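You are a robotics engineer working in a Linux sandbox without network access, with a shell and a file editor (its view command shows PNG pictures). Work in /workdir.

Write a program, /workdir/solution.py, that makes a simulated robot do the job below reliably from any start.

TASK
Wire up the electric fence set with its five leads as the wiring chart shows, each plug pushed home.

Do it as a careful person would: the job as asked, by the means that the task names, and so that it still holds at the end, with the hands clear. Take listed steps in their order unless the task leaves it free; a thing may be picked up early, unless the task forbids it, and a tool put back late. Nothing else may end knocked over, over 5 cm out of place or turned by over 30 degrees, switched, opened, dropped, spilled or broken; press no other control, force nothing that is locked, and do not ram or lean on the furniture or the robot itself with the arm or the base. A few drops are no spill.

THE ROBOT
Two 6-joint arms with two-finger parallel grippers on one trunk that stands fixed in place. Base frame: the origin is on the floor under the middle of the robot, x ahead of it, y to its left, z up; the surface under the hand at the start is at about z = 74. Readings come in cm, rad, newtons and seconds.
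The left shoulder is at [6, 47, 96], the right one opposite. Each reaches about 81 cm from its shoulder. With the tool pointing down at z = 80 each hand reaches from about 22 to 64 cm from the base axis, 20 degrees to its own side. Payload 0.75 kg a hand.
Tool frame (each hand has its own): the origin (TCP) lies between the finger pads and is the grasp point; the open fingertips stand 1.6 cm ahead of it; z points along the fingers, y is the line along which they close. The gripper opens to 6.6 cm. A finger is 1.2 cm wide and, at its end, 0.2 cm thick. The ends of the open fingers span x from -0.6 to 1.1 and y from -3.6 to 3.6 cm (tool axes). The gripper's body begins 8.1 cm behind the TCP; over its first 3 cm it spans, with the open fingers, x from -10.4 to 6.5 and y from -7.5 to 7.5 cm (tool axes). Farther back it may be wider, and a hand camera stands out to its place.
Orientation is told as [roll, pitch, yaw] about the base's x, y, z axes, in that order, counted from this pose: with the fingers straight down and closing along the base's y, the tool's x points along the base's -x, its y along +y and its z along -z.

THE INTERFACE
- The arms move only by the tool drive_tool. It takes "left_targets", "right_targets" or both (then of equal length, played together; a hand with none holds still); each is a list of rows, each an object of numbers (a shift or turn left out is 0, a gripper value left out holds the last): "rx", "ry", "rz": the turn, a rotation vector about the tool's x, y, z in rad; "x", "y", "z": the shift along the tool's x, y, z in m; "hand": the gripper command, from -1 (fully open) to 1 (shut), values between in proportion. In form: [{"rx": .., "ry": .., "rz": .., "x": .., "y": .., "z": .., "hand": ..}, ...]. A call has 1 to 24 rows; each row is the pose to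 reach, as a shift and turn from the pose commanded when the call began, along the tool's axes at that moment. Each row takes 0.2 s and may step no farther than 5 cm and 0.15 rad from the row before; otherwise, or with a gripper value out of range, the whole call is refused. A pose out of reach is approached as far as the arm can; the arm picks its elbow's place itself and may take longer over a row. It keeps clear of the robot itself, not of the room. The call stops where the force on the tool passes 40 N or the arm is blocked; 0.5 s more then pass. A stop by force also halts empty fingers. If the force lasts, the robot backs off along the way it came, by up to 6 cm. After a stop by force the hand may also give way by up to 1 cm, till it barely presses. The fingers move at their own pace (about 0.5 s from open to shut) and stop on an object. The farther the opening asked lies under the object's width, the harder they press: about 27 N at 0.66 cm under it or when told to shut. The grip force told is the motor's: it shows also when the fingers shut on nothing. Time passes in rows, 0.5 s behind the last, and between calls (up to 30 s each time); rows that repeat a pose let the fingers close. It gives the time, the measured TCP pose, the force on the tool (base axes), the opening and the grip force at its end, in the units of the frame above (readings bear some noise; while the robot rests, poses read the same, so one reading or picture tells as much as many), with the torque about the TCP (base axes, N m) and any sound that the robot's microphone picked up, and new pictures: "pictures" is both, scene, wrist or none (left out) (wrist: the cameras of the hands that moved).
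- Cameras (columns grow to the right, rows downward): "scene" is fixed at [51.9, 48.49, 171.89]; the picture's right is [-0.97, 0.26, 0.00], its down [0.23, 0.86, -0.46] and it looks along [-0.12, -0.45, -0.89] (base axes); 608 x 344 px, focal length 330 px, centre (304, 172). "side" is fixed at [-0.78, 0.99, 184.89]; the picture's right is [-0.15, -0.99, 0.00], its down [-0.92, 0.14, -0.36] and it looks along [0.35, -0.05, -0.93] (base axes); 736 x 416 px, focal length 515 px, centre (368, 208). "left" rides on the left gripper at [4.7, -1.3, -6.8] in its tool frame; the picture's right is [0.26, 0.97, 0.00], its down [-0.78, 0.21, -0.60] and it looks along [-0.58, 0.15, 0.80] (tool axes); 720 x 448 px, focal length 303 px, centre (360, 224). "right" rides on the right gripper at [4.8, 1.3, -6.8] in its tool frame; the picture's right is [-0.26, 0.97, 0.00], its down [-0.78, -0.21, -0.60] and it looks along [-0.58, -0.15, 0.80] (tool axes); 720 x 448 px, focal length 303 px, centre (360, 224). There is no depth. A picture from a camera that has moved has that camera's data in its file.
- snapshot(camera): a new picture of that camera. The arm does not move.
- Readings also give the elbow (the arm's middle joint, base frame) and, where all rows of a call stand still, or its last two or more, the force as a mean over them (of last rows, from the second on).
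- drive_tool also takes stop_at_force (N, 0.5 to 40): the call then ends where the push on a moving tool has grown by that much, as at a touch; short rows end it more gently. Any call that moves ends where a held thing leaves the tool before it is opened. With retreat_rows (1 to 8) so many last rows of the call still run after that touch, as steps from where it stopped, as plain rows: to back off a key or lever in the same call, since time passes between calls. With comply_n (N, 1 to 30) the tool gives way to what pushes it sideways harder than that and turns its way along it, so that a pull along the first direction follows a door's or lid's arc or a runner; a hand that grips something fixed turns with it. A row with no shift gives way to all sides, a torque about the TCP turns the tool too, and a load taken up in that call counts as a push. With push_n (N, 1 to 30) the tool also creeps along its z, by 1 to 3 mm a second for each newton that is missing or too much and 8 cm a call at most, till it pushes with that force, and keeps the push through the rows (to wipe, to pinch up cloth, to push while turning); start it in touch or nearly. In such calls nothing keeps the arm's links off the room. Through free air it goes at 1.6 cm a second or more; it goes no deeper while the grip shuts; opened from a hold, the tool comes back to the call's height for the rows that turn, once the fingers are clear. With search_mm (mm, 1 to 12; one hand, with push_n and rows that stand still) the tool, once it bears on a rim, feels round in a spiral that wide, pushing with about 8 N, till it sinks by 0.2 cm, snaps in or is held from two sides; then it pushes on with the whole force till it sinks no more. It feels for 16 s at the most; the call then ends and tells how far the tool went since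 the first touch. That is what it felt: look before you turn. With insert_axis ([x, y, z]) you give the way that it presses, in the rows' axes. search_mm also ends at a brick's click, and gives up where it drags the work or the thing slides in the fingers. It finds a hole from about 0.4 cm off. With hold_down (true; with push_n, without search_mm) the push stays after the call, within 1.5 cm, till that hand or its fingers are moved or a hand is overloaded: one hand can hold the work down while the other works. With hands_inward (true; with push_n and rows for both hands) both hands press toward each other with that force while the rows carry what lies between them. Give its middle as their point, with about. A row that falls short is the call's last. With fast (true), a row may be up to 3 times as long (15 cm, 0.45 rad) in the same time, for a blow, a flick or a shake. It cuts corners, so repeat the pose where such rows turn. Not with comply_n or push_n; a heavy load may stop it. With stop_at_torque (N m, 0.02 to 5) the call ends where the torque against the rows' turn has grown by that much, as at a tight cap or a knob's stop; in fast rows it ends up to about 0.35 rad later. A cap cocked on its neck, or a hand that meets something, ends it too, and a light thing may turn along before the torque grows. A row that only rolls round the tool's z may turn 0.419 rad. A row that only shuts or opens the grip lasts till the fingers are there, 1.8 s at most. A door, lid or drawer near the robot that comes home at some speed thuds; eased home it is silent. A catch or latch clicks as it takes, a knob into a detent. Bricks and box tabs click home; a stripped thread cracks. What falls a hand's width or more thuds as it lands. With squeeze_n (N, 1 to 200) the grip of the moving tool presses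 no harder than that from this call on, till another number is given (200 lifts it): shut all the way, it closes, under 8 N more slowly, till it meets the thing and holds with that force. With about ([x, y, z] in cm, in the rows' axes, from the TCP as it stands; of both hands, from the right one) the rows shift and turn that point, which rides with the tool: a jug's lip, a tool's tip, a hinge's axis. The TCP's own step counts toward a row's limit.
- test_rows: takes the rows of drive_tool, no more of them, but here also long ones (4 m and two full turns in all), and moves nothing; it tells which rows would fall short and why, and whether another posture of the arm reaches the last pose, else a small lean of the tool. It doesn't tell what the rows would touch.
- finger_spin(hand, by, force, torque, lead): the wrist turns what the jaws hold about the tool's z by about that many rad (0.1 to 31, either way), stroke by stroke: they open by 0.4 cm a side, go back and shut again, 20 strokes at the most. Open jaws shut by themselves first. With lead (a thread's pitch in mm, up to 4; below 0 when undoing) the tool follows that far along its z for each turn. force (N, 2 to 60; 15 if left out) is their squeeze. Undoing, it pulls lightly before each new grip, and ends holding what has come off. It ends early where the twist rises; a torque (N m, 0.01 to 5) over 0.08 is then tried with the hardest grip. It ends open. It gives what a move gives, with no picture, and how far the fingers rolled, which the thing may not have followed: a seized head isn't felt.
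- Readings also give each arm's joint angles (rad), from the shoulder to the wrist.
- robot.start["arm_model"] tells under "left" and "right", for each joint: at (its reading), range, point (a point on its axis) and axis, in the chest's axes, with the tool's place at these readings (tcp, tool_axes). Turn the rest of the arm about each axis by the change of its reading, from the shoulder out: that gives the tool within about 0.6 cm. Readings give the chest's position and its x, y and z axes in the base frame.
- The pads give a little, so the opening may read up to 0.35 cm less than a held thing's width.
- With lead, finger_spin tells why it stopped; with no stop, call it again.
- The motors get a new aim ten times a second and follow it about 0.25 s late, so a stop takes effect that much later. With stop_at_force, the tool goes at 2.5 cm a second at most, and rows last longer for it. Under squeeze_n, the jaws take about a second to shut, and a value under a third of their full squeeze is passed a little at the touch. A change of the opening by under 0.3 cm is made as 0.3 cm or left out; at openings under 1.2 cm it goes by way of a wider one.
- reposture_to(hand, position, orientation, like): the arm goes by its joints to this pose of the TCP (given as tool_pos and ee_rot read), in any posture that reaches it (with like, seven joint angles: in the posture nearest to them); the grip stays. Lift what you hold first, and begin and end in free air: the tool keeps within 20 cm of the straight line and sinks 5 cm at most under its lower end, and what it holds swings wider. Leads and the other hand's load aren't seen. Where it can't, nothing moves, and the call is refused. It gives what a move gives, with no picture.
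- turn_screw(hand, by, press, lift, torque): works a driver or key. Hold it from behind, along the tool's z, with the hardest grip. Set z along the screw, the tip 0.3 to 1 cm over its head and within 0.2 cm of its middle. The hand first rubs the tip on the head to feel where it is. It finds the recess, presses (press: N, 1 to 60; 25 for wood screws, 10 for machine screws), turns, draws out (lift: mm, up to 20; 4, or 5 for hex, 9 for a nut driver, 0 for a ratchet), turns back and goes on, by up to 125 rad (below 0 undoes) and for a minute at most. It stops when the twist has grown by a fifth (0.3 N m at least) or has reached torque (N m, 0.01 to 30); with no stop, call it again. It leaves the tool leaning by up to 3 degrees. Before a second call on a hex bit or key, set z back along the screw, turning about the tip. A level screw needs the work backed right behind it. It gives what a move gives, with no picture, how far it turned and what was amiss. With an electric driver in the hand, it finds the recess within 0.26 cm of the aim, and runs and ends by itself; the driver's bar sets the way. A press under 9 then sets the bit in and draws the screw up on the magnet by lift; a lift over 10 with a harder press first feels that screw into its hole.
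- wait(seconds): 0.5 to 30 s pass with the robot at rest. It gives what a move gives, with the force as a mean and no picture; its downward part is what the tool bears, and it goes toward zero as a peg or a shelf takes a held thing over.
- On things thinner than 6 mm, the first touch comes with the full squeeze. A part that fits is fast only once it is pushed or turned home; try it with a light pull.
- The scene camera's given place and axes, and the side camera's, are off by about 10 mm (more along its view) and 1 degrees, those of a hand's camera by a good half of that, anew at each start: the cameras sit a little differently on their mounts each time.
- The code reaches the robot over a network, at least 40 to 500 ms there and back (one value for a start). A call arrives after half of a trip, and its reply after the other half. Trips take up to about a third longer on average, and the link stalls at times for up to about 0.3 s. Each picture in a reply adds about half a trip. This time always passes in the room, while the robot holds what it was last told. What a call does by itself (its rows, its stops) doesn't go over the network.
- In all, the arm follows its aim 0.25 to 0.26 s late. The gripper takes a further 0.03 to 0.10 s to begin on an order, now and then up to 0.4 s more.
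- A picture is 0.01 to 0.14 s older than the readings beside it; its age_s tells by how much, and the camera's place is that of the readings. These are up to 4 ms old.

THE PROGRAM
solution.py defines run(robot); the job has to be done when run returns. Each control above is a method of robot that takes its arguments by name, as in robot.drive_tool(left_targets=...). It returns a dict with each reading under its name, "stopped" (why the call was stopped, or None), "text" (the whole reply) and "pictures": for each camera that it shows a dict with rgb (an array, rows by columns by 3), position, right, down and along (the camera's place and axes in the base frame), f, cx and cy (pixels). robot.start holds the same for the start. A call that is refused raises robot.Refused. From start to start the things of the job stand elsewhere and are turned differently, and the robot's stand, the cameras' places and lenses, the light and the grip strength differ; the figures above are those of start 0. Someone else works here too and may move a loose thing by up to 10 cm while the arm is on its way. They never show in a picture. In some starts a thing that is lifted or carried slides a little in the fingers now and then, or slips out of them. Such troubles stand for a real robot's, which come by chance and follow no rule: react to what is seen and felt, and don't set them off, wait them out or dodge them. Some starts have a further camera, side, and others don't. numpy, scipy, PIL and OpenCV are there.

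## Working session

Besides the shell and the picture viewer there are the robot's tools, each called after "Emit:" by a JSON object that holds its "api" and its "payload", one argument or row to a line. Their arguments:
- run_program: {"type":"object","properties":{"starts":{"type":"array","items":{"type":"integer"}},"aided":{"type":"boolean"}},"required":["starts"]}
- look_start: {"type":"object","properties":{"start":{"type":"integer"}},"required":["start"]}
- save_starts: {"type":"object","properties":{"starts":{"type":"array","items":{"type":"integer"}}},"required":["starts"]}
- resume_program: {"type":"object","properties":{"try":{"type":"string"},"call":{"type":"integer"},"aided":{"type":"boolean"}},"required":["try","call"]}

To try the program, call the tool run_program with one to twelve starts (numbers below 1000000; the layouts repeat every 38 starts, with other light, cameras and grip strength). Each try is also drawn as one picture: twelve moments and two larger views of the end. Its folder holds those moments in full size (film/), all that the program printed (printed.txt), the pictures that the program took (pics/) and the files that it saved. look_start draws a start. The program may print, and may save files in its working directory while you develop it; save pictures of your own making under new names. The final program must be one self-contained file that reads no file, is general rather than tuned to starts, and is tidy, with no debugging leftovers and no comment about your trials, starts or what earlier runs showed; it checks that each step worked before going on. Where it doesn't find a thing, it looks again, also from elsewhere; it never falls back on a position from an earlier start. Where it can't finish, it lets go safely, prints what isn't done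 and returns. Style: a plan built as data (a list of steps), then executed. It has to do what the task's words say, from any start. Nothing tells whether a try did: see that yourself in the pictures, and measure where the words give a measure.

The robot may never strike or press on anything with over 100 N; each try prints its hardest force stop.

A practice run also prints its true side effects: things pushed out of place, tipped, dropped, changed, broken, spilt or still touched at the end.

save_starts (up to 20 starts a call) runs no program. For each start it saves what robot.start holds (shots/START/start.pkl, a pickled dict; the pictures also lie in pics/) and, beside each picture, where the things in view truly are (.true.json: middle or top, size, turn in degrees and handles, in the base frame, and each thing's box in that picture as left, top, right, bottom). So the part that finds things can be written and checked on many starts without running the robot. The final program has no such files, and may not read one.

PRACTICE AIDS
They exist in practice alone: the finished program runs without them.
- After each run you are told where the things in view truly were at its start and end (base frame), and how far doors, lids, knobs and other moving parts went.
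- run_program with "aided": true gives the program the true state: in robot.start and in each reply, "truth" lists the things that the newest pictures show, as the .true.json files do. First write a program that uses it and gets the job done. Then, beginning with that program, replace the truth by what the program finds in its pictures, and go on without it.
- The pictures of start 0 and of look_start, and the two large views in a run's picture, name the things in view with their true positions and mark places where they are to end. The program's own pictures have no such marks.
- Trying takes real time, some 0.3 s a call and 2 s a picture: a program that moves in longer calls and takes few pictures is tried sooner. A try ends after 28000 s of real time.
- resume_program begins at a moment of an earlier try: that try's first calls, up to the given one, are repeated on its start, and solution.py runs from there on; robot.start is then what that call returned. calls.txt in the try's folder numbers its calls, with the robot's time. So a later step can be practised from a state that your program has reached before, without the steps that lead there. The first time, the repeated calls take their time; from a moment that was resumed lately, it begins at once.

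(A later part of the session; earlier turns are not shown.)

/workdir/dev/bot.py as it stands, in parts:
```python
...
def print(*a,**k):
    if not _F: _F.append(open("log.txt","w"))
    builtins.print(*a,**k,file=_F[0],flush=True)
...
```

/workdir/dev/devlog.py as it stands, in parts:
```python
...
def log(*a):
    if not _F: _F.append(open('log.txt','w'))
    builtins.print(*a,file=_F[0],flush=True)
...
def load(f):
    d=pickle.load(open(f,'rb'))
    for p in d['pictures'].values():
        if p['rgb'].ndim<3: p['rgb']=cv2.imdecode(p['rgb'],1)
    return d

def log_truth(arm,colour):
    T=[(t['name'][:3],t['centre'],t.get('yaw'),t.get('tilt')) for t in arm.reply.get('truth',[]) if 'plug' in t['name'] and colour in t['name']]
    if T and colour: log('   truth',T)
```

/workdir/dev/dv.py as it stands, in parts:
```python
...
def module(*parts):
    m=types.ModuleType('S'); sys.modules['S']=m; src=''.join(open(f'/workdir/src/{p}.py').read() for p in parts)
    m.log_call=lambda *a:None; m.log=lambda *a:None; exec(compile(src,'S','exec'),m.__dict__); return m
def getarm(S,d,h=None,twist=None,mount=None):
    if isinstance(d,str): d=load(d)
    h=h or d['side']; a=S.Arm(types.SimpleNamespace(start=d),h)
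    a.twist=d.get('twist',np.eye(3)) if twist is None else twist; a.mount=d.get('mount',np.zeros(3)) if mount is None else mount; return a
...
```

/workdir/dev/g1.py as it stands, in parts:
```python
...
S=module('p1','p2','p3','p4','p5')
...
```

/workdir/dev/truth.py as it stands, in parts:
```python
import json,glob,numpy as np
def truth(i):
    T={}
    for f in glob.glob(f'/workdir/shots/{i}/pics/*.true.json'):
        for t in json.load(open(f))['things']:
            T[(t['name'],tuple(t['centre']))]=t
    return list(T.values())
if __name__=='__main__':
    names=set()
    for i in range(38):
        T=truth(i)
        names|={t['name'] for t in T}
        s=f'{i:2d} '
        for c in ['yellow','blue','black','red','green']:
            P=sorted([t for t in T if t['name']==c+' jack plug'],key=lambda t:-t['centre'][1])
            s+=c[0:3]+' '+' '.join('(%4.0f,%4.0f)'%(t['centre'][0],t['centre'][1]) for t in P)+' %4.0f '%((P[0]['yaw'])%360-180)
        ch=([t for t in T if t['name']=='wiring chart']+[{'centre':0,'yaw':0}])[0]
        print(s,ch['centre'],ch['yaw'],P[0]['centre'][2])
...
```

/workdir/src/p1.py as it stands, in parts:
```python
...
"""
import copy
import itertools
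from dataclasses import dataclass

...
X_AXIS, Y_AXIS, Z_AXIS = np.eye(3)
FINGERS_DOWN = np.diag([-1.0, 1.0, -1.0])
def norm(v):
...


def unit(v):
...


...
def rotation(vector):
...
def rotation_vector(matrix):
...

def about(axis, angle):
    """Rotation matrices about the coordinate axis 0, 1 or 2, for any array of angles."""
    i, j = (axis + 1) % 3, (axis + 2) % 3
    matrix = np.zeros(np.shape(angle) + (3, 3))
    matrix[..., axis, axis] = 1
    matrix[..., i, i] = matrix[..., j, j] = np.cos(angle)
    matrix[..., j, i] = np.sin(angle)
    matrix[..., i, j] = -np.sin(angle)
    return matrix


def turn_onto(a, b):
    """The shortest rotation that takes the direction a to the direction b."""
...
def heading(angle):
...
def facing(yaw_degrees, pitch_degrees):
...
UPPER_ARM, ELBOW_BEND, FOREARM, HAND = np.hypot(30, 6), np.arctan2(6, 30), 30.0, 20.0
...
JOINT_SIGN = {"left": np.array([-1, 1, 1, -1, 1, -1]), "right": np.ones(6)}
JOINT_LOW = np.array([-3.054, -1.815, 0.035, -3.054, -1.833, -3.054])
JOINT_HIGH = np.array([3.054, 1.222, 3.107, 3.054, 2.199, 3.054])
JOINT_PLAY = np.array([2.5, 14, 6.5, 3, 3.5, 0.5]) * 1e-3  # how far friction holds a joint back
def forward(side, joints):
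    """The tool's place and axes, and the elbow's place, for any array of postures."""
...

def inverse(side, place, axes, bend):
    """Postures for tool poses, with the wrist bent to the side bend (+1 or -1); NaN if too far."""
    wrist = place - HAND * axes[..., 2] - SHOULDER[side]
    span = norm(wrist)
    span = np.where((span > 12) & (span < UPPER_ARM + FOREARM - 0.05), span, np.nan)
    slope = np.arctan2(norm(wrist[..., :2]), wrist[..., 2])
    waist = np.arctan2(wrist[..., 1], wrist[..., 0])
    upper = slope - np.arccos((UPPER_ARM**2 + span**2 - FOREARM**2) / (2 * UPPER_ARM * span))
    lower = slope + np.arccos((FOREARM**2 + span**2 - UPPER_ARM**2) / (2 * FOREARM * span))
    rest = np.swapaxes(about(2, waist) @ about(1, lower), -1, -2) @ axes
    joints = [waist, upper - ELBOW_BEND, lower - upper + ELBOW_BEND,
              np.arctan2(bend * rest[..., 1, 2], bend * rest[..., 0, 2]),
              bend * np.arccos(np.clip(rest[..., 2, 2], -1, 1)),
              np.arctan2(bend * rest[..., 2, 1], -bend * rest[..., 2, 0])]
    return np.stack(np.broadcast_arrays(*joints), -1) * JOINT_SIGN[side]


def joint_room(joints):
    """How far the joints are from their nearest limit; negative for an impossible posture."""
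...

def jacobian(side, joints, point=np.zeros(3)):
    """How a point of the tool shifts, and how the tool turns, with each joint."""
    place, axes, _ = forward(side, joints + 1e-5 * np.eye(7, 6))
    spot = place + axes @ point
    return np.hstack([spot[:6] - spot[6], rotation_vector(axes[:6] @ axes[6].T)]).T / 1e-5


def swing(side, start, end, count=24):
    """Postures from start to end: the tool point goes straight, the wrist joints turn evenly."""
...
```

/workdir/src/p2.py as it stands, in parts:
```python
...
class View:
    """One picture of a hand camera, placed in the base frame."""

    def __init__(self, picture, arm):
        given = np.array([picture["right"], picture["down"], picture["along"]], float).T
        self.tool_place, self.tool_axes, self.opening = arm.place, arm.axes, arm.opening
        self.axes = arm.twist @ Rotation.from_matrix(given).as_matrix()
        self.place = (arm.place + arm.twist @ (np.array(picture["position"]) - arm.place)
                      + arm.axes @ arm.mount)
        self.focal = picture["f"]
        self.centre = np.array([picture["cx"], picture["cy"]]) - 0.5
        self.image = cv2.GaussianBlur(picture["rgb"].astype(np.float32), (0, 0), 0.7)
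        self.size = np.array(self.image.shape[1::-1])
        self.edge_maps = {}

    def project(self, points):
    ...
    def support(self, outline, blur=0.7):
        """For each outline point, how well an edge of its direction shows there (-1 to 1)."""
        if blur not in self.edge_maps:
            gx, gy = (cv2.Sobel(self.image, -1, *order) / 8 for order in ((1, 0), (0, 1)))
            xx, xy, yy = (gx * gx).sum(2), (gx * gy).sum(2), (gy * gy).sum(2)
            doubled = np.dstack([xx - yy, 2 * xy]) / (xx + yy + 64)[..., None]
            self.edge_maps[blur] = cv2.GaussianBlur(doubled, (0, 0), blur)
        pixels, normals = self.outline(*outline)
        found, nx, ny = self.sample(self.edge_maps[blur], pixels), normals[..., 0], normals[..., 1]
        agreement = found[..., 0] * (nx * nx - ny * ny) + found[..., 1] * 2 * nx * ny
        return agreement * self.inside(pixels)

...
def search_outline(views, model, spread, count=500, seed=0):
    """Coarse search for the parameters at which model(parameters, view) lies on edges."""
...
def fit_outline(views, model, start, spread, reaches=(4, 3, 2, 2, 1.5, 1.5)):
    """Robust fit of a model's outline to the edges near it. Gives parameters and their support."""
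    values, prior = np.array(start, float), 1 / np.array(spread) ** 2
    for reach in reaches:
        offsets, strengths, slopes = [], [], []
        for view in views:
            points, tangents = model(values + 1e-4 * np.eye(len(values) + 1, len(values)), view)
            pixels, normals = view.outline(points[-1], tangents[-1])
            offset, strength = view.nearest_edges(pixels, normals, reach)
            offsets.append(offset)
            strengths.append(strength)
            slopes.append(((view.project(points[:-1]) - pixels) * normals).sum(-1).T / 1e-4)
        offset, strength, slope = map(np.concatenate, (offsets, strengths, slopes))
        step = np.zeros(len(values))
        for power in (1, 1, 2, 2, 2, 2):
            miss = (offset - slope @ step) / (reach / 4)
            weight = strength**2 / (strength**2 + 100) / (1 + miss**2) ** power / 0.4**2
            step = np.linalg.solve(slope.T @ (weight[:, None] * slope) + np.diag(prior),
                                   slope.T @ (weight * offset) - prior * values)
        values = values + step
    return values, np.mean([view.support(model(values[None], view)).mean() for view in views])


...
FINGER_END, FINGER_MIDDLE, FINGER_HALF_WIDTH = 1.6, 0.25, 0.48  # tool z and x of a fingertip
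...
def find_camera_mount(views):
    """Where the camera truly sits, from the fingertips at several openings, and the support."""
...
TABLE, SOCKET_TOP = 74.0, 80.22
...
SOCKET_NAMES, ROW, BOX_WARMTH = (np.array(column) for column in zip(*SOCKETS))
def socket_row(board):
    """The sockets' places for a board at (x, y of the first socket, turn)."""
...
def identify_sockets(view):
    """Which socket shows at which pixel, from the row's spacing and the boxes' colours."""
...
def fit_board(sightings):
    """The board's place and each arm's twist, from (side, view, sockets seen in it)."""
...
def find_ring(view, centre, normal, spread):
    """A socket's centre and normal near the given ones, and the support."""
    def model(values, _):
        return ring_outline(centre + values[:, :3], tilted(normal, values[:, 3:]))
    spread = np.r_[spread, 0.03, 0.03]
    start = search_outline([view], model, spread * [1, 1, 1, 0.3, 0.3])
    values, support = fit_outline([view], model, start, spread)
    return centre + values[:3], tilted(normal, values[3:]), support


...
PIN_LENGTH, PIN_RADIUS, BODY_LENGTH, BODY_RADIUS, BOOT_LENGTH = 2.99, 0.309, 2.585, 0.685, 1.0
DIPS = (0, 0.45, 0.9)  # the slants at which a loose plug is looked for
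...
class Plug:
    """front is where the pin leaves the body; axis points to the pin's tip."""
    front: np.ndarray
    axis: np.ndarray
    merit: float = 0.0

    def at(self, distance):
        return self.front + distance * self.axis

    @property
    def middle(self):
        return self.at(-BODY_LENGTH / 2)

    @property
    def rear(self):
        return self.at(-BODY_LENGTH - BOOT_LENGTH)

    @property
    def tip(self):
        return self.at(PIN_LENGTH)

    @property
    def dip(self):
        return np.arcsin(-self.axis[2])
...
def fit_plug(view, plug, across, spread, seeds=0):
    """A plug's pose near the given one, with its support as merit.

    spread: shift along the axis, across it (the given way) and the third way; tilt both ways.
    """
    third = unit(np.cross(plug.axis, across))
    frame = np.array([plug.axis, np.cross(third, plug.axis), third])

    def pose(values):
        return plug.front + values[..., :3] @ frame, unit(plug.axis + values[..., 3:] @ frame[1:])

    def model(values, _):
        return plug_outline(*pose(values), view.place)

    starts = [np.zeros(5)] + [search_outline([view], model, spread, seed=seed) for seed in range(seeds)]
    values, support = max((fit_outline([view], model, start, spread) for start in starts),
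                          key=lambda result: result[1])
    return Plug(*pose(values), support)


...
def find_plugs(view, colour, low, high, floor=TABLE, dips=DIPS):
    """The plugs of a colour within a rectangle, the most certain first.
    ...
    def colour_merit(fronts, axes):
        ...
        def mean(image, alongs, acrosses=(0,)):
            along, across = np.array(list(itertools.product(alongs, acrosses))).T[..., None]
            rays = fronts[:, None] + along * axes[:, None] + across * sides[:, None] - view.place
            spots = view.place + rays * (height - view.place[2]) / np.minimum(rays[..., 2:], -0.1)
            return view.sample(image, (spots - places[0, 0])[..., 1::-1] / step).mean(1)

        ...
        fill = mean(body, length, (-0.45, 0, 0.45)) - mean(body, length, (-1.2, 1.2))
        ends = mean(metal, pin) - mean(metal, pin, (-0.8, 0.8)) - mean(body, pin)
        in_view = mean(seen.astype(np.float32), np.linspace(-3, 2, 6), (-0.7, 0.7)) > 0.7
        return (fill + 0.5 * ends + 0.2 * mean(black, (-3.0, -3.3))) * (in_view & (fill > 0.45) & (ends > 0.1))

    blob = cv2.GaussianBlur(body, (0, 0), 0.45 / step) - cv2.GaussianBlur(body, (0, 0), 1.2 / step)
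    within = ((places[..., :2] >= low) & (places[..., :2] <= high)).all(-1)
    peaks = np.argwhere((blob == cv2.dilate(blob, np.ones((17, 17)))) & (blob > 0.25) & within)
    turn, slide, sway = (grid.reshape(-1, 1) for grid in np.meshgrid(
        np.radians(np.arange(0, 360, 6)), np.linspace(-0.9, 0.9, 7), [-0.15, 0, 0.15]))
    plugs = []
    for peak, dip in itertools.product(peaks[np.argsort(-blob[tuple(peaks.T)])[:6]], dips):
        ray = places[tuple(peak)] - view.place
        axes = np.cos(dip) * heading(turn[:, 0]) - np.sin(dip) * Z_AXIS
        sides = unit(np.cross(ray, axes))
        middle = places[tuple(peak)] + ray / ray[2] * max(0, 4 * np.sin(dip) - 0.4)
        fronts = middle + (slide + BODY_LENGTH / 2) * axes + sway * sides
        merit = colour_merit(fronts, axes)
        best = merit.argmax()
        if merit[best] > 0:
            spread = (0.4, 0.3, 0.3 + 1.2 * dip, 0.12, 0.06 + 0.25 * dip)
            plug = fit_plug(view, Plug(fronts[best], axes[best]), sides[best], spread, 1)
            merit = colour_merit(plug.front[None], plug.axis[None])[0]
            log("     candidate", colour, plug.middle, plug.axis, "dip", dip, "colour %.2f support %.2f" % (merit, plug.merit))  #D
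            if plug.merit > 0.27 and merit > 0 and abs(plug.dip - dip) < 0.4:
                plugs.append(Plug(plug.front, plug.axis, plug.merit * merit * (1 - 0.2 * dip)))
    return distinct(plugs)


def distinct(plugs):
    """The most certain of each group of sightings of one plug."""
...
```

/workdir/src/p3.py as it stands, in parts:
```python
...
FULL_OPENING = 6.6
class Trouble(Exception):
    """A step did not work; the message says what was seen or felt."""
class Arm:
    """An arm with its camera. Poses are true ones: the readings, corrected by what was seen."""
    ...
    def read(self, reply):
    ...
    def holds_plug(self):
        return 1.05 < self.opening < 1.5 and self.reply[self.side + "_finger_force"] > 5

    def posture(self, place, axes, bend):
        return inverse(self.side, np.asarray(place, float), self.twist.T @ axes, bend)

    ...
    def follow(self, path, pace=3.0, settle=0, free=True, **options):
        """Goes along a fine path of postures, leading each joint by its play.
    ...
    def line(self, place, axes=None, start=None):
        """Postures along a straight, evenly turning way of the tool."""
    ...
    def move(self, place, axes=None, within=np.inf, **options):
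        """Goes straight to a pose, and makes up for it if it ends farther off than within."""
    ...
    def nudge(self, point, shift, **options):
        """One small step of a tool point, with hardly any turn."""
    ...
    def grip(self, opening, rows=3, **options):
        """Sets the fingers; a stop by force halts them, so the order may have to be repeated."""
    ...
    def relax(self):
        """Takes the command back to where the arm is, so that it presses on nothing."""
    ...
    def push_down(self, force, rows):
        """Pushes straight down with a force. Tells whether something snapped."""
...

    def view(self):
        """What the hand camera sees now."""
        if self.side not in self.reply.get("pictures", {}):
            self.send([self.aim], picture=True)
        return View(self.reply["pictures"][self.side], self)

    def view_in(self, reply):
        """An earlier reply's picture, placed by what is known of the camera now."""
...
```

View /workdir/dev/t.png

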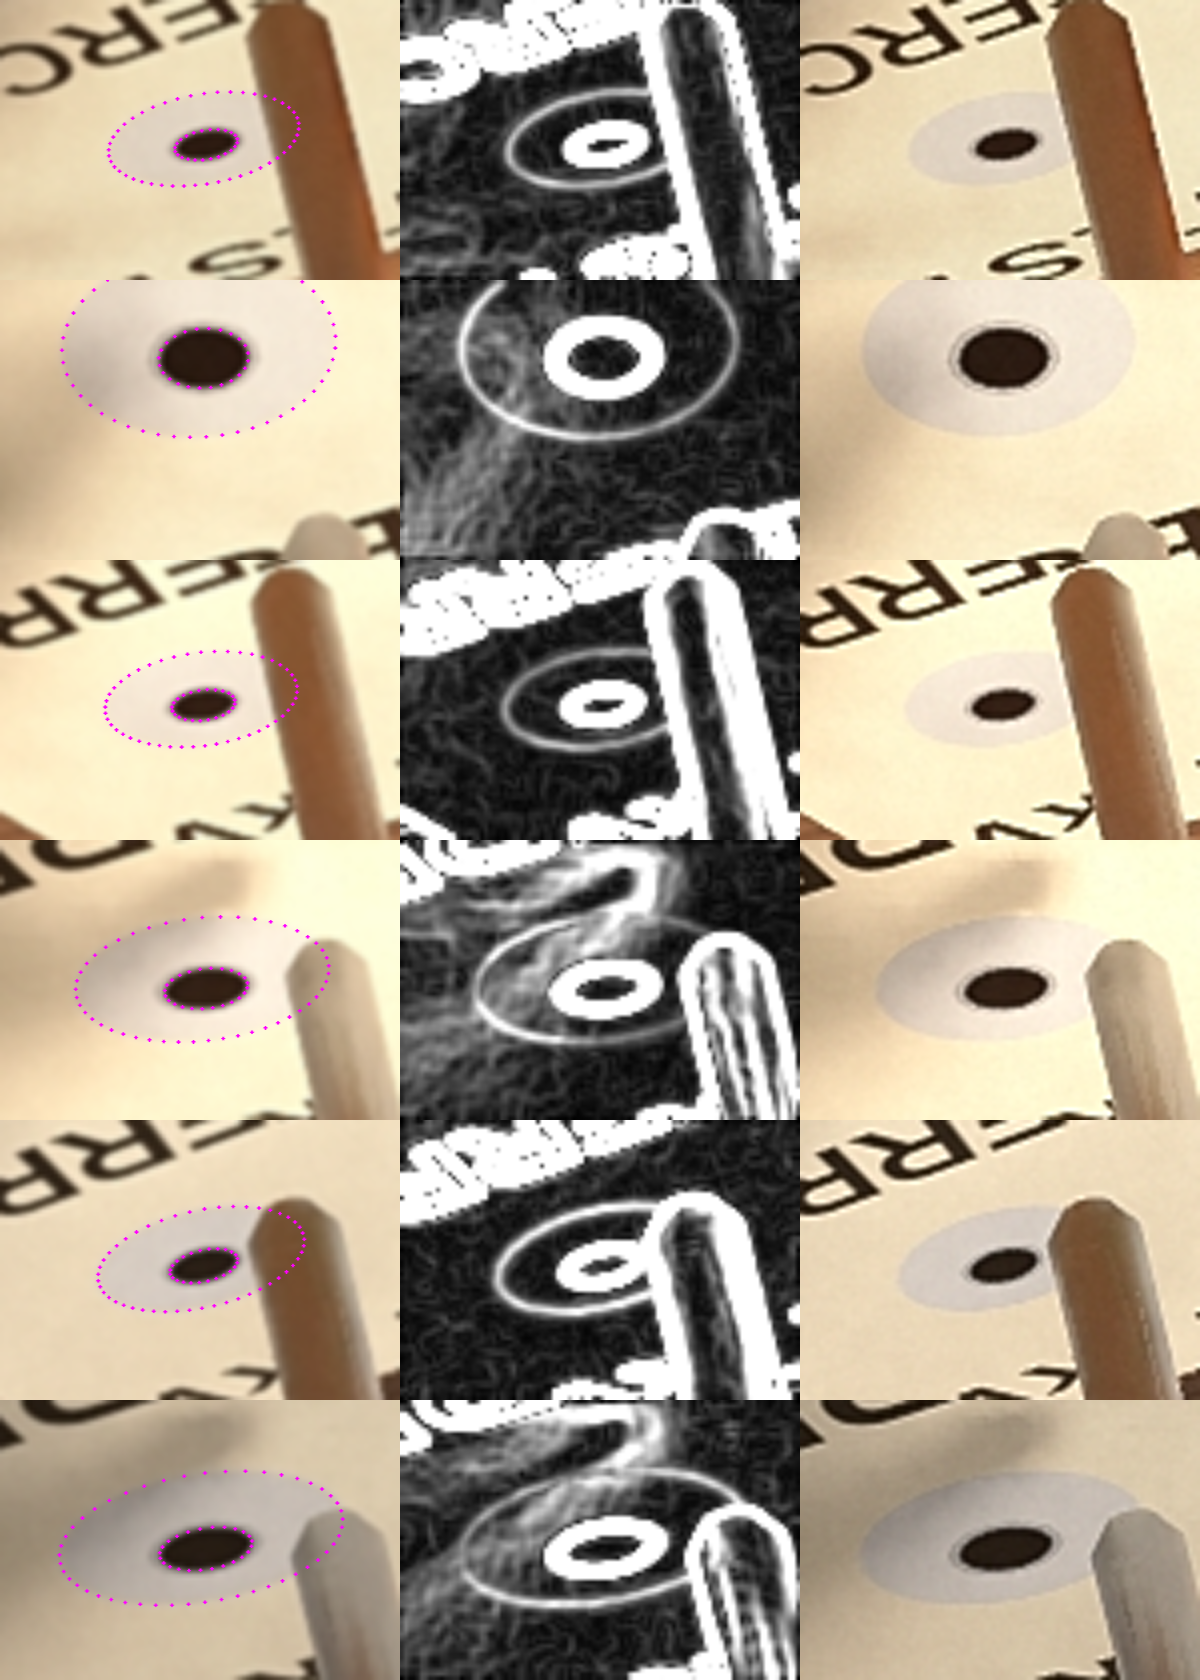

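```bash
cd /workdir; python - <<'E'
s=open('src/p2.py').read()
s=s.replace('''    """One picture of a hand camera, placed in the base frame."""

    def __init__(self, picture, arm):''','''    """One picture of a hand camera, placed in the base frame.

    faint is the brightness gradient at which an edge counts half.
    """

    def __init__(self, picture, arm, faint):''')
s=s.replace("        self.edge_maps = {}\n","        self.faint, self.edge_maps = faint, {}\n")
s=s.replace("(xx + yy + 64)","(xx + yy + self.faint**2)")
s=s.replace("            strengths.append(strength)\n","            strengths.append(strength / (1.25 * view.faint))\n")
s=s.replace("(strength**2 + 100)","(strength**2 + 1)")
open('src/p2.py','w').write(s)
s=open('src/p3.py').read()
s=s.replace("def view(self):","def view(self, faint=8.0):").replace('[self.side], self)','[self.side], self, faint)')
open('src/p3.py','w').write(s)
E
cd dev; cat > g9.py <<'E'
from g4 import *
rng=np.random.default_rng(0)
extra=[dict(run='022_start2',n=745,ring=np.array([49.98,-36.81,80.42]),sock=8),dict(run='022_start2',n=746,ring=np.array([50.21,-36.74,80.45]),sock=8)]
for d in extra: d['arm']=getarm(S,f"../runs/{d['run']}/d/{d['n']:04d}.pkl")
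for faint in (8,4,2.5):
    bad=0;tot=0;sup=[];wrong=[]
    for d in [d for d in data if d.get('kind')=='ring'][::2]+[d for d in data if d['sock']>7]+extra*2:
        v=d['arm'].view(faint); ref,_,s=S.find_ring(v,d['ring'],S.Z_AXIS,(0.1,0.1,0.1)); sup.append((d['sock'],round(s,2)))
        for k in range(5):
            c,nn,s=S.find_ring(v,ref+rng.normal(0,1,3)*[0.55,0.55,0.3],S.Z_AXIS,(0.7,0.7,0.35)); tot+=1
            if S.norm(c-ref)>0.12: bad+=1; wrong.append((d['n'],round(S.norm(c-ref),2),round(s,2)))
    print(faint,bad,tot,'\n',[(a,float(b)) for a,b in sup],'\n',[(a,float(b),float(c)) for a,b,c in wrong])
E
time python g9.py
```

```text
8 14 130 
 [(1, 0.84), (1, 0.96), (3, 0.9), (9, 0.49), (2, 0.94), (2, 0.95), (6, 0.75), (4, 0.73), (4, 0.88), (5, 0.81), (9, 0.4), (7, 0.75), (0, 0.93), (1, 0.95), (6, 0.77), (5, 0.69), (9, 0.49), (9, 0.45), (9, 0.49), (9, 0.4), (9, 0.44), (9, 0.49), (8, 0.42), (8, 0.48), (8, 0.42), (8, 0.48)] 
 [(683, 0.13, 0.75), (41, 1.62, 0.31), (41, 0.16, 0.4), (41, 2.65, 0.34), (41, 1.84, 0.32), (246, 0.14, 0.75), (799, 0.13, 0.77), (41, 1.64, 0.31), (41, 2.62, 0.33), (42, 2.36, 0.25), (745, 2.1, 0.42), (745, 2.2, 0.42), (745, 2.37, 0.42), (745, 0.13, 0.42)]
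4 6 130 
 [(1, 0.83), (1, 0.97), (3, 0.92), (9, 0.62), (2, 0.96), (2, 0.97), (6, 0.76), (4, 0.74), (4, 0.91), (5, 0.83), (9, 0.54), (7, 0.76), (0, 0.94), (1, 0.96), (6, 0.78), (5, 0.69), (9, 0.62), (9, 0.56), (9, 0.58), (9, 0.54), (9, 0.56), (9, 0.64), (8, 0.55), (8, 0.6), (8, 0.55), (8, 0.6)] 
 [(246, 0.12, 0.76), (745, 0.16, 0.55), (745, 2.11, 0.45), (745, 0.19, 0.55), (745, 2.27, 0.44), (745, 1.62, 0.41)]
2.5 4 130 
 [(1, 0.83), (1, 0.97), (3, 0.93), (9, 0.68), (2, 0.97), (2, 0.98), (6, 0.76), (4, 0.74), (4, 0.92), (5, 0.83), (9, 0.62), (7, 0.76), (0, 0.95), (1, 0.96), (6, 0.77), (5, 0.69), (9, 0.68), (9, 0.62), (9, 0.61), (9, 0.62), (9, 0.62), (9, 0.71), (8, 0.62), (8, 0.66), (8, 0.62), (8, 0.66)] 
 [(729, 0.13, 0.75), (41, 2.72, 0.39), (41, 2.69, 0.4), (42, 1.58, 0.4)]
real	0m34.327s
user	0m33.962s
sys	0m0.764s
```

```bash
cd /workdir; python - <<'E'
s=open('src/p2.py').read()
s=s.replace('''    start = search_outline([view], model, spread * [1, 1, 1, 0.3, 0.3])
    values, support = fit_outline([view], model, start, spread)
''','''    starts = [search_outline([view], model, spread * [1, 1, 0.3, 0.3, 0.3], seed=seed) for seed in (0, 1)]
    values, support = max((fit_outline([view], model, start, spread) for start in starts),
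                          key=lambda result: result[1])
''')
open('src/p2.py','w').write(s)
E
cd dev; sed -i 's/for faint in (8,4,2.5)/for faint in (3,)/; s/range(5)/range(10)/' g9.py; time python g9.py
```

```text
3 6 260 
 [(1, 0.83), (1, 0.97), (3, 0.93), (9, 0.66), (2, 0.96), (2, 0.97), (6, 0.76), (4, 0.74), (4, 0.91), (5, 0.83), (9, 0.59), (7, 0.76), (0, 0.95), (1, 0.96), (6, 0.77), (5, 0.69), (9, 0.66), (9, 0.6), (9, 0.6), (9, 0.59), (9, 0.6), (9, 0.69), (8, 0.59), (8, 0.64), (8, 0.59), (8, 0.64)] 
 [(729, 0.17, 0.75), (729, 0.14, 0.75), (41, 2.81, 0.4), (246, 0.12, 0.76), (745, 2.2, 0.42), (745, 0.13, 0.59)]
real	0m33.000s
user	0m33.058s
sys	0m0.384s
```

```bash
cd /workdir; cp -r src src_v1; python - <<'E'
s=open('src/p1.py').read()
s=s.replace('''JOINT_LOW = np.array([-3.054, -1.815, 0.035, -3.054, -1.833, -3.054])
''','''# The wrist is kept bent to one side, since the arm cannot be steered through a straight wrist.
JOINT_LOW = np.array([-3.054, -1.815, 0.035, -3.054, 0.14, -3.054])
''')
s=s.replace('''def inverse(side, place, axes, bend):
    """Postures for tool poses, with the wrist bent to the side bend (+1 or -1); NaN if too far."""''','''def inverse(side, place, axes):
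    """The postures for any array of tool poses; NaN where one is too far."""''')
s=s.replace('''              np.arctan2(bend * rest[..., 1, 2], bend * rest[..., 0, 2]),
              bend * np.arccos(np.clip(rest[..., 2, 2], -1, 1)),
              np.arctan2(bend * rest[..., 2, 1], -bend * rest[..., 2, 0])]''','''              np.arctan2(rest[..., 1, 2], rest[..., 0, 2]),
              np.arccos(np.clip(rest[..., 2, 2], -1, 1)),
              np.arctan2(rest[..., 2, 1], -rest[..., 2, 0])]''')
s=s.replace('''def about(axis, angle):''','''def grid(*spans):
    """All combinations of the given values, one a row."""
    return np.array(list(itertools.product(*spans)), float)


def about(axis, angle):''')
open('src/p1.py','w').write(s)

s=open('src/p3.py').read()
s=s.replace('''    def posture(self, place, axes, bend):
        return inverse(self.side, np.asarray(place, float), self.twist.T @ axes, bend)''','''    def posture(self, place, axes):
        return inverse(self.side, np.asarray(place, float), self.twist.T @ axes)''')
s=s.replace("return 1.05 < self.opening < 1.5 and","return 1.0 < self.opening < 1.5 and")
open('src/p3.py','w').write(s)

s=open('src/p2.py').read()
s=s.replace('''    """front is where the pin leaves the body; axis points to the pin's tip."""
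    front: np.ndarray
    axis: np.ndarray
    merit: float = 0.0
''','''    """front is where the pin leaves the body; axis points to the pin's tip."""
    front: np.ndarray
    axis: np.ndarray
    merit: float = 0.0
    seen_from: np.ndarray = None
''')
s=s.replace('''    @property
    def floor(self):''','''    @property
    def plane(self):
        """The normal of the plane through the axis and the camera that saw it."""
        return unit(np.cross(self.middle - self.seen_from, self.axis))

    @property
    def floor(self):''')
s=s.replace("    return Plug(*pose(values), support)\n","    return Plug(*pose(values), support, view.place)\n")
s=s.replace("plugs.append(Plug(plug.front, plug.axis, plug.merit * merit * (1 - 0.2 * dip)))","plugs.append(replace(plug, merit=plug.merit * merit * (1 - 0.2 * dip)))")
s=s.replace("along, across = np.array(list(itertools.product(alongs, acrosses))).T[..., None]","along, across = grid(alongs, acrosses).T[..., None]")
s=s.replace('''    turn, slide, sway = (grid.reshape(-1, 1) for grid in np.meshgrid(
        np.radians(np.arange(0, 360, 6)), np.linspace(-0.9, 0.9, 7), [-0.15, 0, 0.15]))
''','''    turn, slide, sway = grid(np.radians(range(0, 360, 6)), np.linspace(-0.9, 0.9, 7),
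                             (-0.15, 0, 0.15)).T[..., None]
''')
open('src/p2.py','w').write(s)
s=open('src/p1.py').read().replace("from dataclasses import dataclass","from dataclasses import dataclass, replace"); open('src/p1.py','w').write(s)
E
cat > src/p4.py <<'E'
# ------------------------------------------------------------------------------------- planning

PICK_OPENING, LOOK_OPENING = 2.8, 1.3
GRIP_POINT = np.array([FINGER_MIDDLE, 0, 1.0])  # where a plug's axis is to cross the fingers
GRIP_BACK = 1.15  # how far behind the plug's front it is to cross them
CAMERA, SIGHT = np.array([4.7, 0, -6.8]), np.array([-0.28, 0, 0.96])  # a free line of sight
OUTWARD = {"left": 1, "right": -1}
BLOCKED = 1000.0  # the cost of what cannot be done

GRIPPER = np.vstack([
    grid((-3, 3), np.linspace(-7.5, 7.5, 7), (-8.1, -10)),   # rails
    grid((-10.9, -8.6, -6.3), (-2.2, 0, 2.2), (-9.4, -13)),  # motor
    grid((4.7, 6.6), (-3.3, 0, 3.3), (-6, -8)),              # camera
    grid((-2.6, 2.6), (-3.8, 3.8), (-4.4,)),                 # roots of the fingers
    grid((-3, 3), (-3, 3), (-14, -18, -23)),                 # wrist
])
FINGERTIPS = grid((-0.1, 0.75), (-1.7, 1.7), (FINGER_END,))


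@dataclass
class Grasp:
    """A way to take a plug: the angle from the fingers to the pin and the roll round the pin.

    Both may be arrays, for many grasps at once.
    """
    angle: float
    roll: float = 0.0
    cost: float = 0.0

    def down(self, plug):
        """The way across the plug along which the fingers go over it."""
        level = unit(np.cross(plug.axis, Z_AXIS) + 1e-9 * X_AXIS)
        roll = np.asarray(self.roll)[..., None]
        return np.cos(roll) * np.cross(plug.axis, level) - np.sin(roll) * level

    def pose(self, plug):
        """The tool's place and axes: the plug deep in the fingers, but these above its floor."""
        angle, down = np.asarray(self.angle)[..., None], self.down(plug)
        x = np.sin(angle) * plug.axis - np.cos(angle) * down
        z = np.cos(angle) * plug.axis + np.sin(angle) * down
        axes = np.stack([x, np.cross(z, x), z], -1)
        place = plug.at(-GRIP_BACK) - axes @ GRIP_POINT
        lowest = place[..., 2:] + (axes[..., 2, :] @ FINGERTIPS.T).min(-1, keepdims=True)
        lift = np.maximum(0, plug.floor + 0.03 - lowest) / np.maximum(-down[..., 2:], 0.2)
        return place - lift * down, axes

    def hover(self, plug):
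        place, axes = self.pose(plug)
        return place - 3.5 * axes[..., 2] + 1.5 * Z_AXIS, axes

    def held(self, plug):
        """The plug in the tool's frame."""
        place, axes = self.pose(plug)
        return Plug((plug.front - place) @ axes, plug.axis @ axes)


LEVELLING = Grasp(np.radians(52))
USUAL_HOLD = Grasp(np.radians(55)).held(Plug(np.zeros(3), X_AXIS))


def good_hold(held):
    """Whether a plug lies in the fingers so that it can be seen and pushed home."""
    angle = np.degrees(np.arctan2(held.axis[0], held.axis[2]))
    back = (held.front[0] - FINGER_MIDDLE) / held.axis[0]
    return (held.merit > 0.3 and 40 < angle < 64 and 0.3 < back < 1.9
            and held.at(-back)[2] < 1.45 and held.tip[0] < 4.35)


class Room:
    """What the arms must keep clear of, and ways around it."""

    def __init__(self, board=(55, 27, 0)):
        self.sockets = dict(zip(SOCKET_NAMES, socket_row(board)))
        self.low, self.high = socket_row(board).min(0), socket_row(board).max(0)
        self.taken = set()  # the sockets with a plug in them

    def obstacles(self):
        far, low, high = 500, self.low, self.high
        boxes = [((-far, -far, 0), (far, far, TABLE)),
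                 ((-far, -far, 0), (17.3, far, 85)),           # the robot's stand
                 ((high[0] + 8, -far, 0), (far, far, 102)),    # chart and solar panel
                 (low - [5.2, 5, 9], high + [5.2, 5, -5]),     # the board
                 (low - [3.7, 3.2, 9], high + [3.7, 3.2, 0])]  # the boxes
        boxes += [(self.sockets[name] - 0.8, self.sockets[name] + [0.8, 0.8, 5])
                  for name in self.taken]
        return np.array(boxes, float)

    def distance(self, points, skip_table=False):
        """The least distance of a set of points from the obstacles; negative inside one."""
        boxes = self.obstacles()[int(skip_table):]
        out = np.maximum(boxes[:, 0] - points[..., None, :], points[..., None, :] - boxes[:, 1])
        return (norm(np.maximum(out, 0)) + np.minimum(out.max(-1), 0)).min((-1, -2))

    def clearance(self, arm, joints, extra=None):
        place, axes, elbow = forward(arm.side, joints)
        shape = GRIPPER if extra is None else np.vstack([GRIPPER, extra])
        points = place[..., None, :] + shape @ np.swapaxes(arm.twist @ axes, -1, -2)
        wrist = place - HAND * axes[..., 2]
        forearm = np.stack([wrist + share * (elbow - wrist) for share in (0, 0.3, 0.6)], -2)
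        return np.minimum(self.distance(points), self.distance(forearm) - 3.5)

    def posture_cost(self, arm, joints):
        """High near the joints' limits, a stretched arm and obstacles."""
        room, joints = joint_room(joints), np.nan_to_num(joints)
        clearance, elbow = self.clearance(arm, joints), joints[..., 2]
        cost = (8 * np.maximum(0, 0.3 - room) + 6 * np.maximum(0, 0.8 - elbow)
                + 2 * np.maximum(0, 2 - clearance))
        return np.where((room > 0.06) & (clearance > 0.6) & (elbow > 0.33), cost, BLOCKED)

    def viewpoint(self, arm, target, distance, plane=None):
        """A posture that shows a place from above, or from well outside a plane through it."""
        tilts = np.radians(grid(range(-50, 51, 10), range(-30, 41, 10), (0,)))
        axes = rotation(tilts) @ facing(-15 * OUTWARD[arm.side], 4)
        sights = axes @ SIGHT
        places = target - distance * sights - axes @ CAMERA
        postures = arm.posture(places, axes)
        rays = target - np.linspace(3, distance, 12)[:, None] * sights[:, None]
        costs = self.posture_cost(arm, postures) + 2 * norm(tilts)
        costs += 5 * (self.distance(rays, skip_table=True) < 0)
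        costs += BLOCKED * ((places[:, 0] < 24) | (places[:, 2] < TABLE + 9))
        if plane is not None:
            costs += 12 * np.maximum(0, 0.6 - abs(sights @ plane))
        return postures[costs.argmin()], costs.min()

    def upright(self, arm, held, tip):
        """Postures that hold a plug upright with its tip at a place, and their costs."""
        yaws = np.arange(-42, 43, 7)
        axes = facing(0, -55)
        axes = about(2, np.radians(yaws)) @ turn_onto(axes @ held.axis, -Z_AXIS) @ axes
        postures = arm.posture(tip - axes @ held.tip, axes)
        return postures, self.posture_cost(arm, postures) + (yaws / 28) ** 2

    def insertions(self, arm, held, socket):
        """Postures for the first look at a socket, and the costs of plugging in from them."""
        postures, costs = self.upright(arm, held, socket + [-5.5, 0, 2.5])
        seated, last_costs = self.upright(arm, held, socket - [0, 0, 1.5])
        return postures, np.maximum(costs, last_costs) + BLOCKED * (wrist_turn(postures, seated) > 2)

    def onward_cost(self, arm, postures, socket):
        """The cost of plugging in what is held in each of these postures."""
        ends, costs = self.insertions(arm, USUAL_HOLD, socket)
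        return (costs + 0.25 * wrist_turn(postures[:, None], ends)).min(1)

    def grasp(self, arm, plug, socket=None):
        """The best grasp of a plug: for plugging it into socket or, with none, for moving it."""
        angles = (55, 60) if socket is not None else (80, 90, 70, 60, 100, 110, 120)
        rolls = [0] + [sign * roll for roll in (5, 10, 15, 22, 30, 45, 60, 80, 100) for sign in (1, -1)]
        angle, roll = np.radians(grid(angles, rolls)).T
        grasps = Grasp(angle, roll)
        place, axes = grasps.pose(plug)
        postures = np.array([arm.posture(place, axes), arm.posture(*grasps.hover(plug))])
        costs = self.posture_cost(arm, postures).max(0) + 2 * abs(angle - angle[0]) + abs(roll)
        costs += BLOCKED * (wrist_turn(*postures) > 1.5)
        shallow = norm(place + axes @ GRIP_POINT - plug.at(-GRIP_BACK))
        costs += 12 * np.maximum(0, shallow - 0.12) + BLOCKED * (shallow > 0.5)
        tips = place[:, None] + FINGERTIPS @ np.swapaxes(axes, 1, 2)
        costs += 5 * np.maximum(0, 0.6 - self.distance(tips, skip_table=True))
        if socket is not None:
            costs += self.onward_cost(arm, postures[0], socket)
        best = costs.argmin()
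        return Grasp(angle[best], roll[best], costs[best])

    def way(self, arm, goal, held=None, tether=None):
        """A clear path to a posture: straight there if that is free, otherwise higher up.

        tether is the place at which the held plug's cord is fast, and the cord's length.
        """
        extra = FINGERTIPS if held is None else np.vstack([FINGERTIPS, held.tip, held.rear])
        ends = np.array([arm.joints, goal])
        needed = min(2.0, self.clearance(arm, ends, extra).min() - 0.25)
        places, best = forward(arm.side, ends)[0], (-np.inf, None)
        for height in (0, 82, 86, 90, 95, 102):
            first, last = (arm.line(np.r_[place[:2], max(place[2], height)], start=joints)
                           for place, joints in zip(places, ends))
            path = np.vstack([first, swing(arm.side, first[-1], last[-1]), last[::-1]])
            room = joint_room(path).min() - min(0.03, joint_room(ends).min() - 0.01)
            slack = min(self.clearance(arm, path, extra).min() - needed, 20 * room)
            if tether is not None:
                place, axes, _ = forward(arm.side, path)
                span = norm(place + arm.twist @ axes @ held.rear - tether[0])
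                slack = min(slack, max(tether[1], span[0], span[-1]) + 0.3 - span.max())
            if slack >= 0:
                return path
            best = max(best, (slack, path), key=lambda entry: entry[0])
        if best[0] + needed < min(0.3, needed):
            raise Trouble("no clear way for the arm")
        return best[1]


E
python - <<'E'
s=open('/workdir/src/p1.py').read()
s=s.replace('''def jacobian(''','''def wrist_turn(one, other):
    """How far the wrist's joints turn between postures; very far for an impossible one."""
    return np.nan_to_num(abs(one - other)[..., 3:].sum(-1), nan=1e4)


def jacobian(''')
open('/workdir/src/p1.py','w').write(s)
E
cat > src/p5.py <<'E'
# -------------------------------------------------------------------------------------- the job


@dataclass(frozen=True)
class Lead:
    colour: str
    sockets: tuple
    cord: float  # how far the cord reaches between the boots without pulling


WIRING_CHART = [
    Lead("yellow", ("PAINEL SOL", "REGULADOR SOL"), 26.0),
    Lead("blue", ("BATERIA 12 V", "REGULADOR BAT"), 26.0),
    Lead("black", ("REGULADOR CARGA", "ELETRIFICADOR 12 V"), 19.0),
    Lead("red", ("ELETRIFICADOR CERCA", "TESTE CERCA"), 26.0),
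    Lead("green", ("ELETRIFICADOR TERRA", "TESTE TERRA"), 26.0),
]
CERTAIN = 0.36  # the merit from which a sighting counts as a plug
DETOUR = 3.0    # the cost of turning a plug in the fingers before it is taken to its socket
TOUCH = 9.5     # the upward force that tells a touch from the joints' friction


class Job:
    def __init__(self, robot):
        self.arms = {side: Arm(robot, side) for side in OUTWARD}
        self.room = Room()
        self.loose = {lead: [] for lead in WIRING_CHART}  # where the loose plugs were last seen
        self.tried = collections.Counter()  # how often an arm has set out for a socket

    def open_sockets(self, lead):
        return [name for name in lead.sockets if name not in self.room.taken]

    def anchor(self, lead):
        """Where the cord leaves the lead's seated plug, if there is one."""
        return next((Plug(self.room.sockets[name], -Z_AXIS).rear for name in lead.sockets
                     if name in self.room.taken), None)

    # moving

    @staticmethod
    def check(arm, done):
        if not done:
            raise Trouble(f"the {arm.side} arm stopped: {arm.reply['stopped'] or 'out of reach'}")

    def travel(self, arm, goal, **options):
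        if joint_room(goal) < 0:
            raise Trouble(f"the {arm.side} arm does not reach there")
        self.check(arm, arm.follow(self.room.way(arm, goal), 3.5, **options))

    def carry(self, arm, lead, held, goal):
        anchor = self.anchor(lead)
        tether = None if anchor is None else (anchor, lead.cord)
        self.check(arm, arm.follow(self.room.way(arm, goal, held, tether), 2.0))

    def park(self, side):
        arm = self.arms[side]
        goal = arm.posture([34, 50 * OUTWARD[side], 104], FINGERS_DOWN)
        if abs(goal - arm.joints).max() > 0.15:
            self.travel(arm, goal)

    def take_arm(self, side):
        """One arm works at a time, the other waits at its own end of the table."""
        self.park("left" if side == "right" else "right")
        return self.arms[side]

    def look_at(self, arm, target, distance=38, plane=None, opening=LOOK_OPENING):
        goal, cost = self.room.viewpoint(arm, target, distance, plane)
        if cost >= BLOCKED:
            raise Trouble(f"the {arm.side} arm has no place to look from")
        self.travel(arm, goal, opening=opening, settle=1, picture=True)
        return arm.view()

    def sink(self, arm, place, axes, way):
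        """Goes the last bit to a pose in small steps along a way, or till the fingers touch."""
        self.check(arm, arm.move(place - 0.6 * way, axes, pace=0.6))
        for _ in range(12):
            miss = place - arm.place
            left = miss @ way
            if left < 0.05 or arm.force[2] > TOUCH:
                break
            step = min(left, 0.2) * way + 0.5 * (miss - left * way)
            self.check(arm, arm.nudge(np.zeros(3), step))
        log("   sunk, miss", (arm.place - place) @ axes, "up %.2f" % ((place - arm.place) @ way), "Fz", arm.force[2])  #D
        arm.relax()

    # finding things

    def calibrate(self, arm, y):
        """Finds where the hand's camera sits on its mount."""
        for x in (30, 34, 27):
            wide = self.look_at(arm, np.array([x, y, TABLE]), opening=FULL_OPENING)
            arm.grip(LOOK_OPENING, 4, picture=True)
            shift, support = find_camera_mount([wide, arm.view()])
            log("mount", arm.side, shift, "%.2f" % support)  #D
            if support > 0.45:
                arm.mount = arm.mount + shift
                return
        raise Trouble(f"the {arm.side} camera does not show the fingertips")

    def survey(self):
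        """Finds the board, how each camera is turned, and the loose plugs."""
        sightings, replies = [], []
        for side, y, nearest in (("right", -30, 6), ("left", 16, 3)):
            arm = self.take_arm(side) if side == "left" else self.arms[side]
            self.calibrate(arm, y)
            replies.append((side, arm.reply))
            own = []
            for x, aside in ((40, 0), (49, 0), (58, 0), (53, 10), (45, -10), (56, -8)):
                view = self.look_at(arm, np.array([x, y + aside, TABLE]))
                replies.append((side, arm.reply))
                if len(seen := identify_sockets(view)) >= 4:
                    own.append((side, view, seen))
                if len(own) >= 2:
                    break
            if not own:
                raise Trouble(f"the {side} camera finds no sockets")
            self.room = Room(fit_board(sightings + own)[0])
            view = self.look_at(arm, self.room.sockets[SOCKET_NAMES[nearest]], 17)
            if len(seen := identify_sockets(view)) >= 4:
                own.append((side, view, seen))
            sightings += own
        board, twists = fit_board(sightings)
        log("board", board, {h: np.degrees(rotation_vector(t)) for h, t in twists.items()}, [(h[0], list(s)) for h, _, s in sightings])  #D
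        self.room = Room(board)
        for side, twist in twists.items():
            self.arms[side].twist = twist
        views = [self.arms[side].view_in(reply) for side, reply in replies]
        for lead in WIRING_CHART:
            self.loose[lead] = distinct(
                [plug for view in views for plug in self.plugs_in(view, lead, (0,))])[:2]
            log("loose", lead.colour, [(p.middle, round(p.merit, 2)) for p in self.loose[lead]])  #D

    def plugs_in(self, view, lead, dips):
        """The lead's loose plugs on the table before the board."""
        low, high = self.room.low[:2] - [33, 30], self.room.high[:2] + [-2.5, 30]
        anchor = self.anchor(lead)
        return [plug for plug in find_plugs(view, lead.colour, low, high, TABLE, dips)
                if plug.merit > CERTAIN
                and (anchor is None or 5 < norm(plug.middle - anchor) < lead.cord + 7)]

    def find_loose(self, lead):
        """Looks for the lead's loose plugs: where they should be first, then all around."""
        wanted = len(self.open_sockets(lead))
        x, y, _ = np.mean([self.room.sockets[name] for name in lead.sockets], 0)
        known = [plug.middle for plug in self.loose[lead]]
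        spots = [np.mean(known, 0)] + known if wanted == len(known) == 2 else []
        spots += [np.array([x - back, y + aside, TABLE])
                  for aside in (0, 14, -14) for back in (13, 24, 6)]
        arm, found = self.take_arm("left" if y > 0 else "right"), []
        for spot in spots:
            if self.room.viewpoint(arm, spot, 38)[1] < BLOCKED:
                view = self.look_at(arm, spot)
                found = distinct(found + self.plugs_in(view, lead, DIPS if wanted == 1 else (0,)))
            if len(found) >= wanted:
                break
        log("found", lead.colour, [(p.middle, p.axis, round(p.merit, 2)) for p in found], "expected", known); log_truth(arm, lead.colour)  #D
        if not found:
            raise Trouble(f"no loose {lead.colour} plug is in sight")
        self.loose[lead] = found[:wanted]
        return found[:wanted]

    def size_up(self, arm, lead, plug):
        """The plug's slant. It takes a second view, from the side."""
        for _ in range(3):
            view = self.look_at(arm, plug.middle, 22, plug.plane)
            near = [seen for seen in self.plugs_in(view, lead, DIPS)
                    if norm(seen.middle - plug.middle) < 12]
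            if not near:
                raise Trouble(f"the {lead.colour} plug does not show from close by")
            seen, before = near[0], plug
            planes = np.array([before.plane, seen.plane])
            axis = unit(np.linalg.solve(planes.T @ planes + 0.01 * np.eye(3), seen.axis))
            log("   size up", seen.middle, seen.axis, "->", axis, "planes %.2f" % abs(planes[0] @ planes[1]))  #D
            plug = seen
            if abs((seen.middle - before.middle) @ before.plane) < 2 and axis[2] < 0.25:
                rise = max(0, -4 * axis[2] - 0.4) - max(0, -4 * seen.axis[2] - 0.4)
                sight = seen.middle - view.place
                start = Plug(seen.middle + sight * rise / sight[2] + axis * BODY_LENGTH / 2, axis)
                seen = fit_plug(view, start, seen.plane, (0.4, 0.3, 0.6, 0.01, 0.005), 1)
                log("   sized", seen.middle, seen.axis, "%.2f" % seen.merit); log_truth(arm, lead.colour)  #D
                return seen
        raise Trouble(f"two views of the {lead.colour} plug disagree")

    @staticmethod
    def refind(arm, lead, plug, within):
        """The plug as the camera shows it from just above."""
        view, middle = arm.view(), plug.middle[:2]
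        plugs = find_plugs(view, lead.colour, middle - within, middle + within, plug.floor,
                           (max(plug.dip, 0),))
        starts = [seen for seen in plugs if seen.merit > 0.3][:1] + [plug]
        seen = max((fit_plug(view, start, arm.axes[:, 1], (0.4, 0.3, 0.5, 0.1, 0.02), 1)
                    for start in starts), key=lambda seen: seen.merit)
        log("   refind", seen.middle, seen.axis, "moved", seen.middle - plug.middle, "%.2f" % seen.merit, len(starts))  #D
        if seen.merit < (0.3 if len(starts) > 1 else 0.42):
            raise Trouble(f"the {lead.colour} plug is no longer where it lay")
        return seen

    @staticmethod
    def see_held(arm, held):
        """The held plug in the tool's frame, as the camera shows it."""
        view, place, axes = arm.view(), arm.place, arm.axes
        guess = Plug(place + axes @ held.front, axes @ held.axis)
        seen = fit_plug(view, guess, np.cross(axes[:, 1], guess.axis), (0.3, 0.3, 0.05, 0.15, 0.02), 2)
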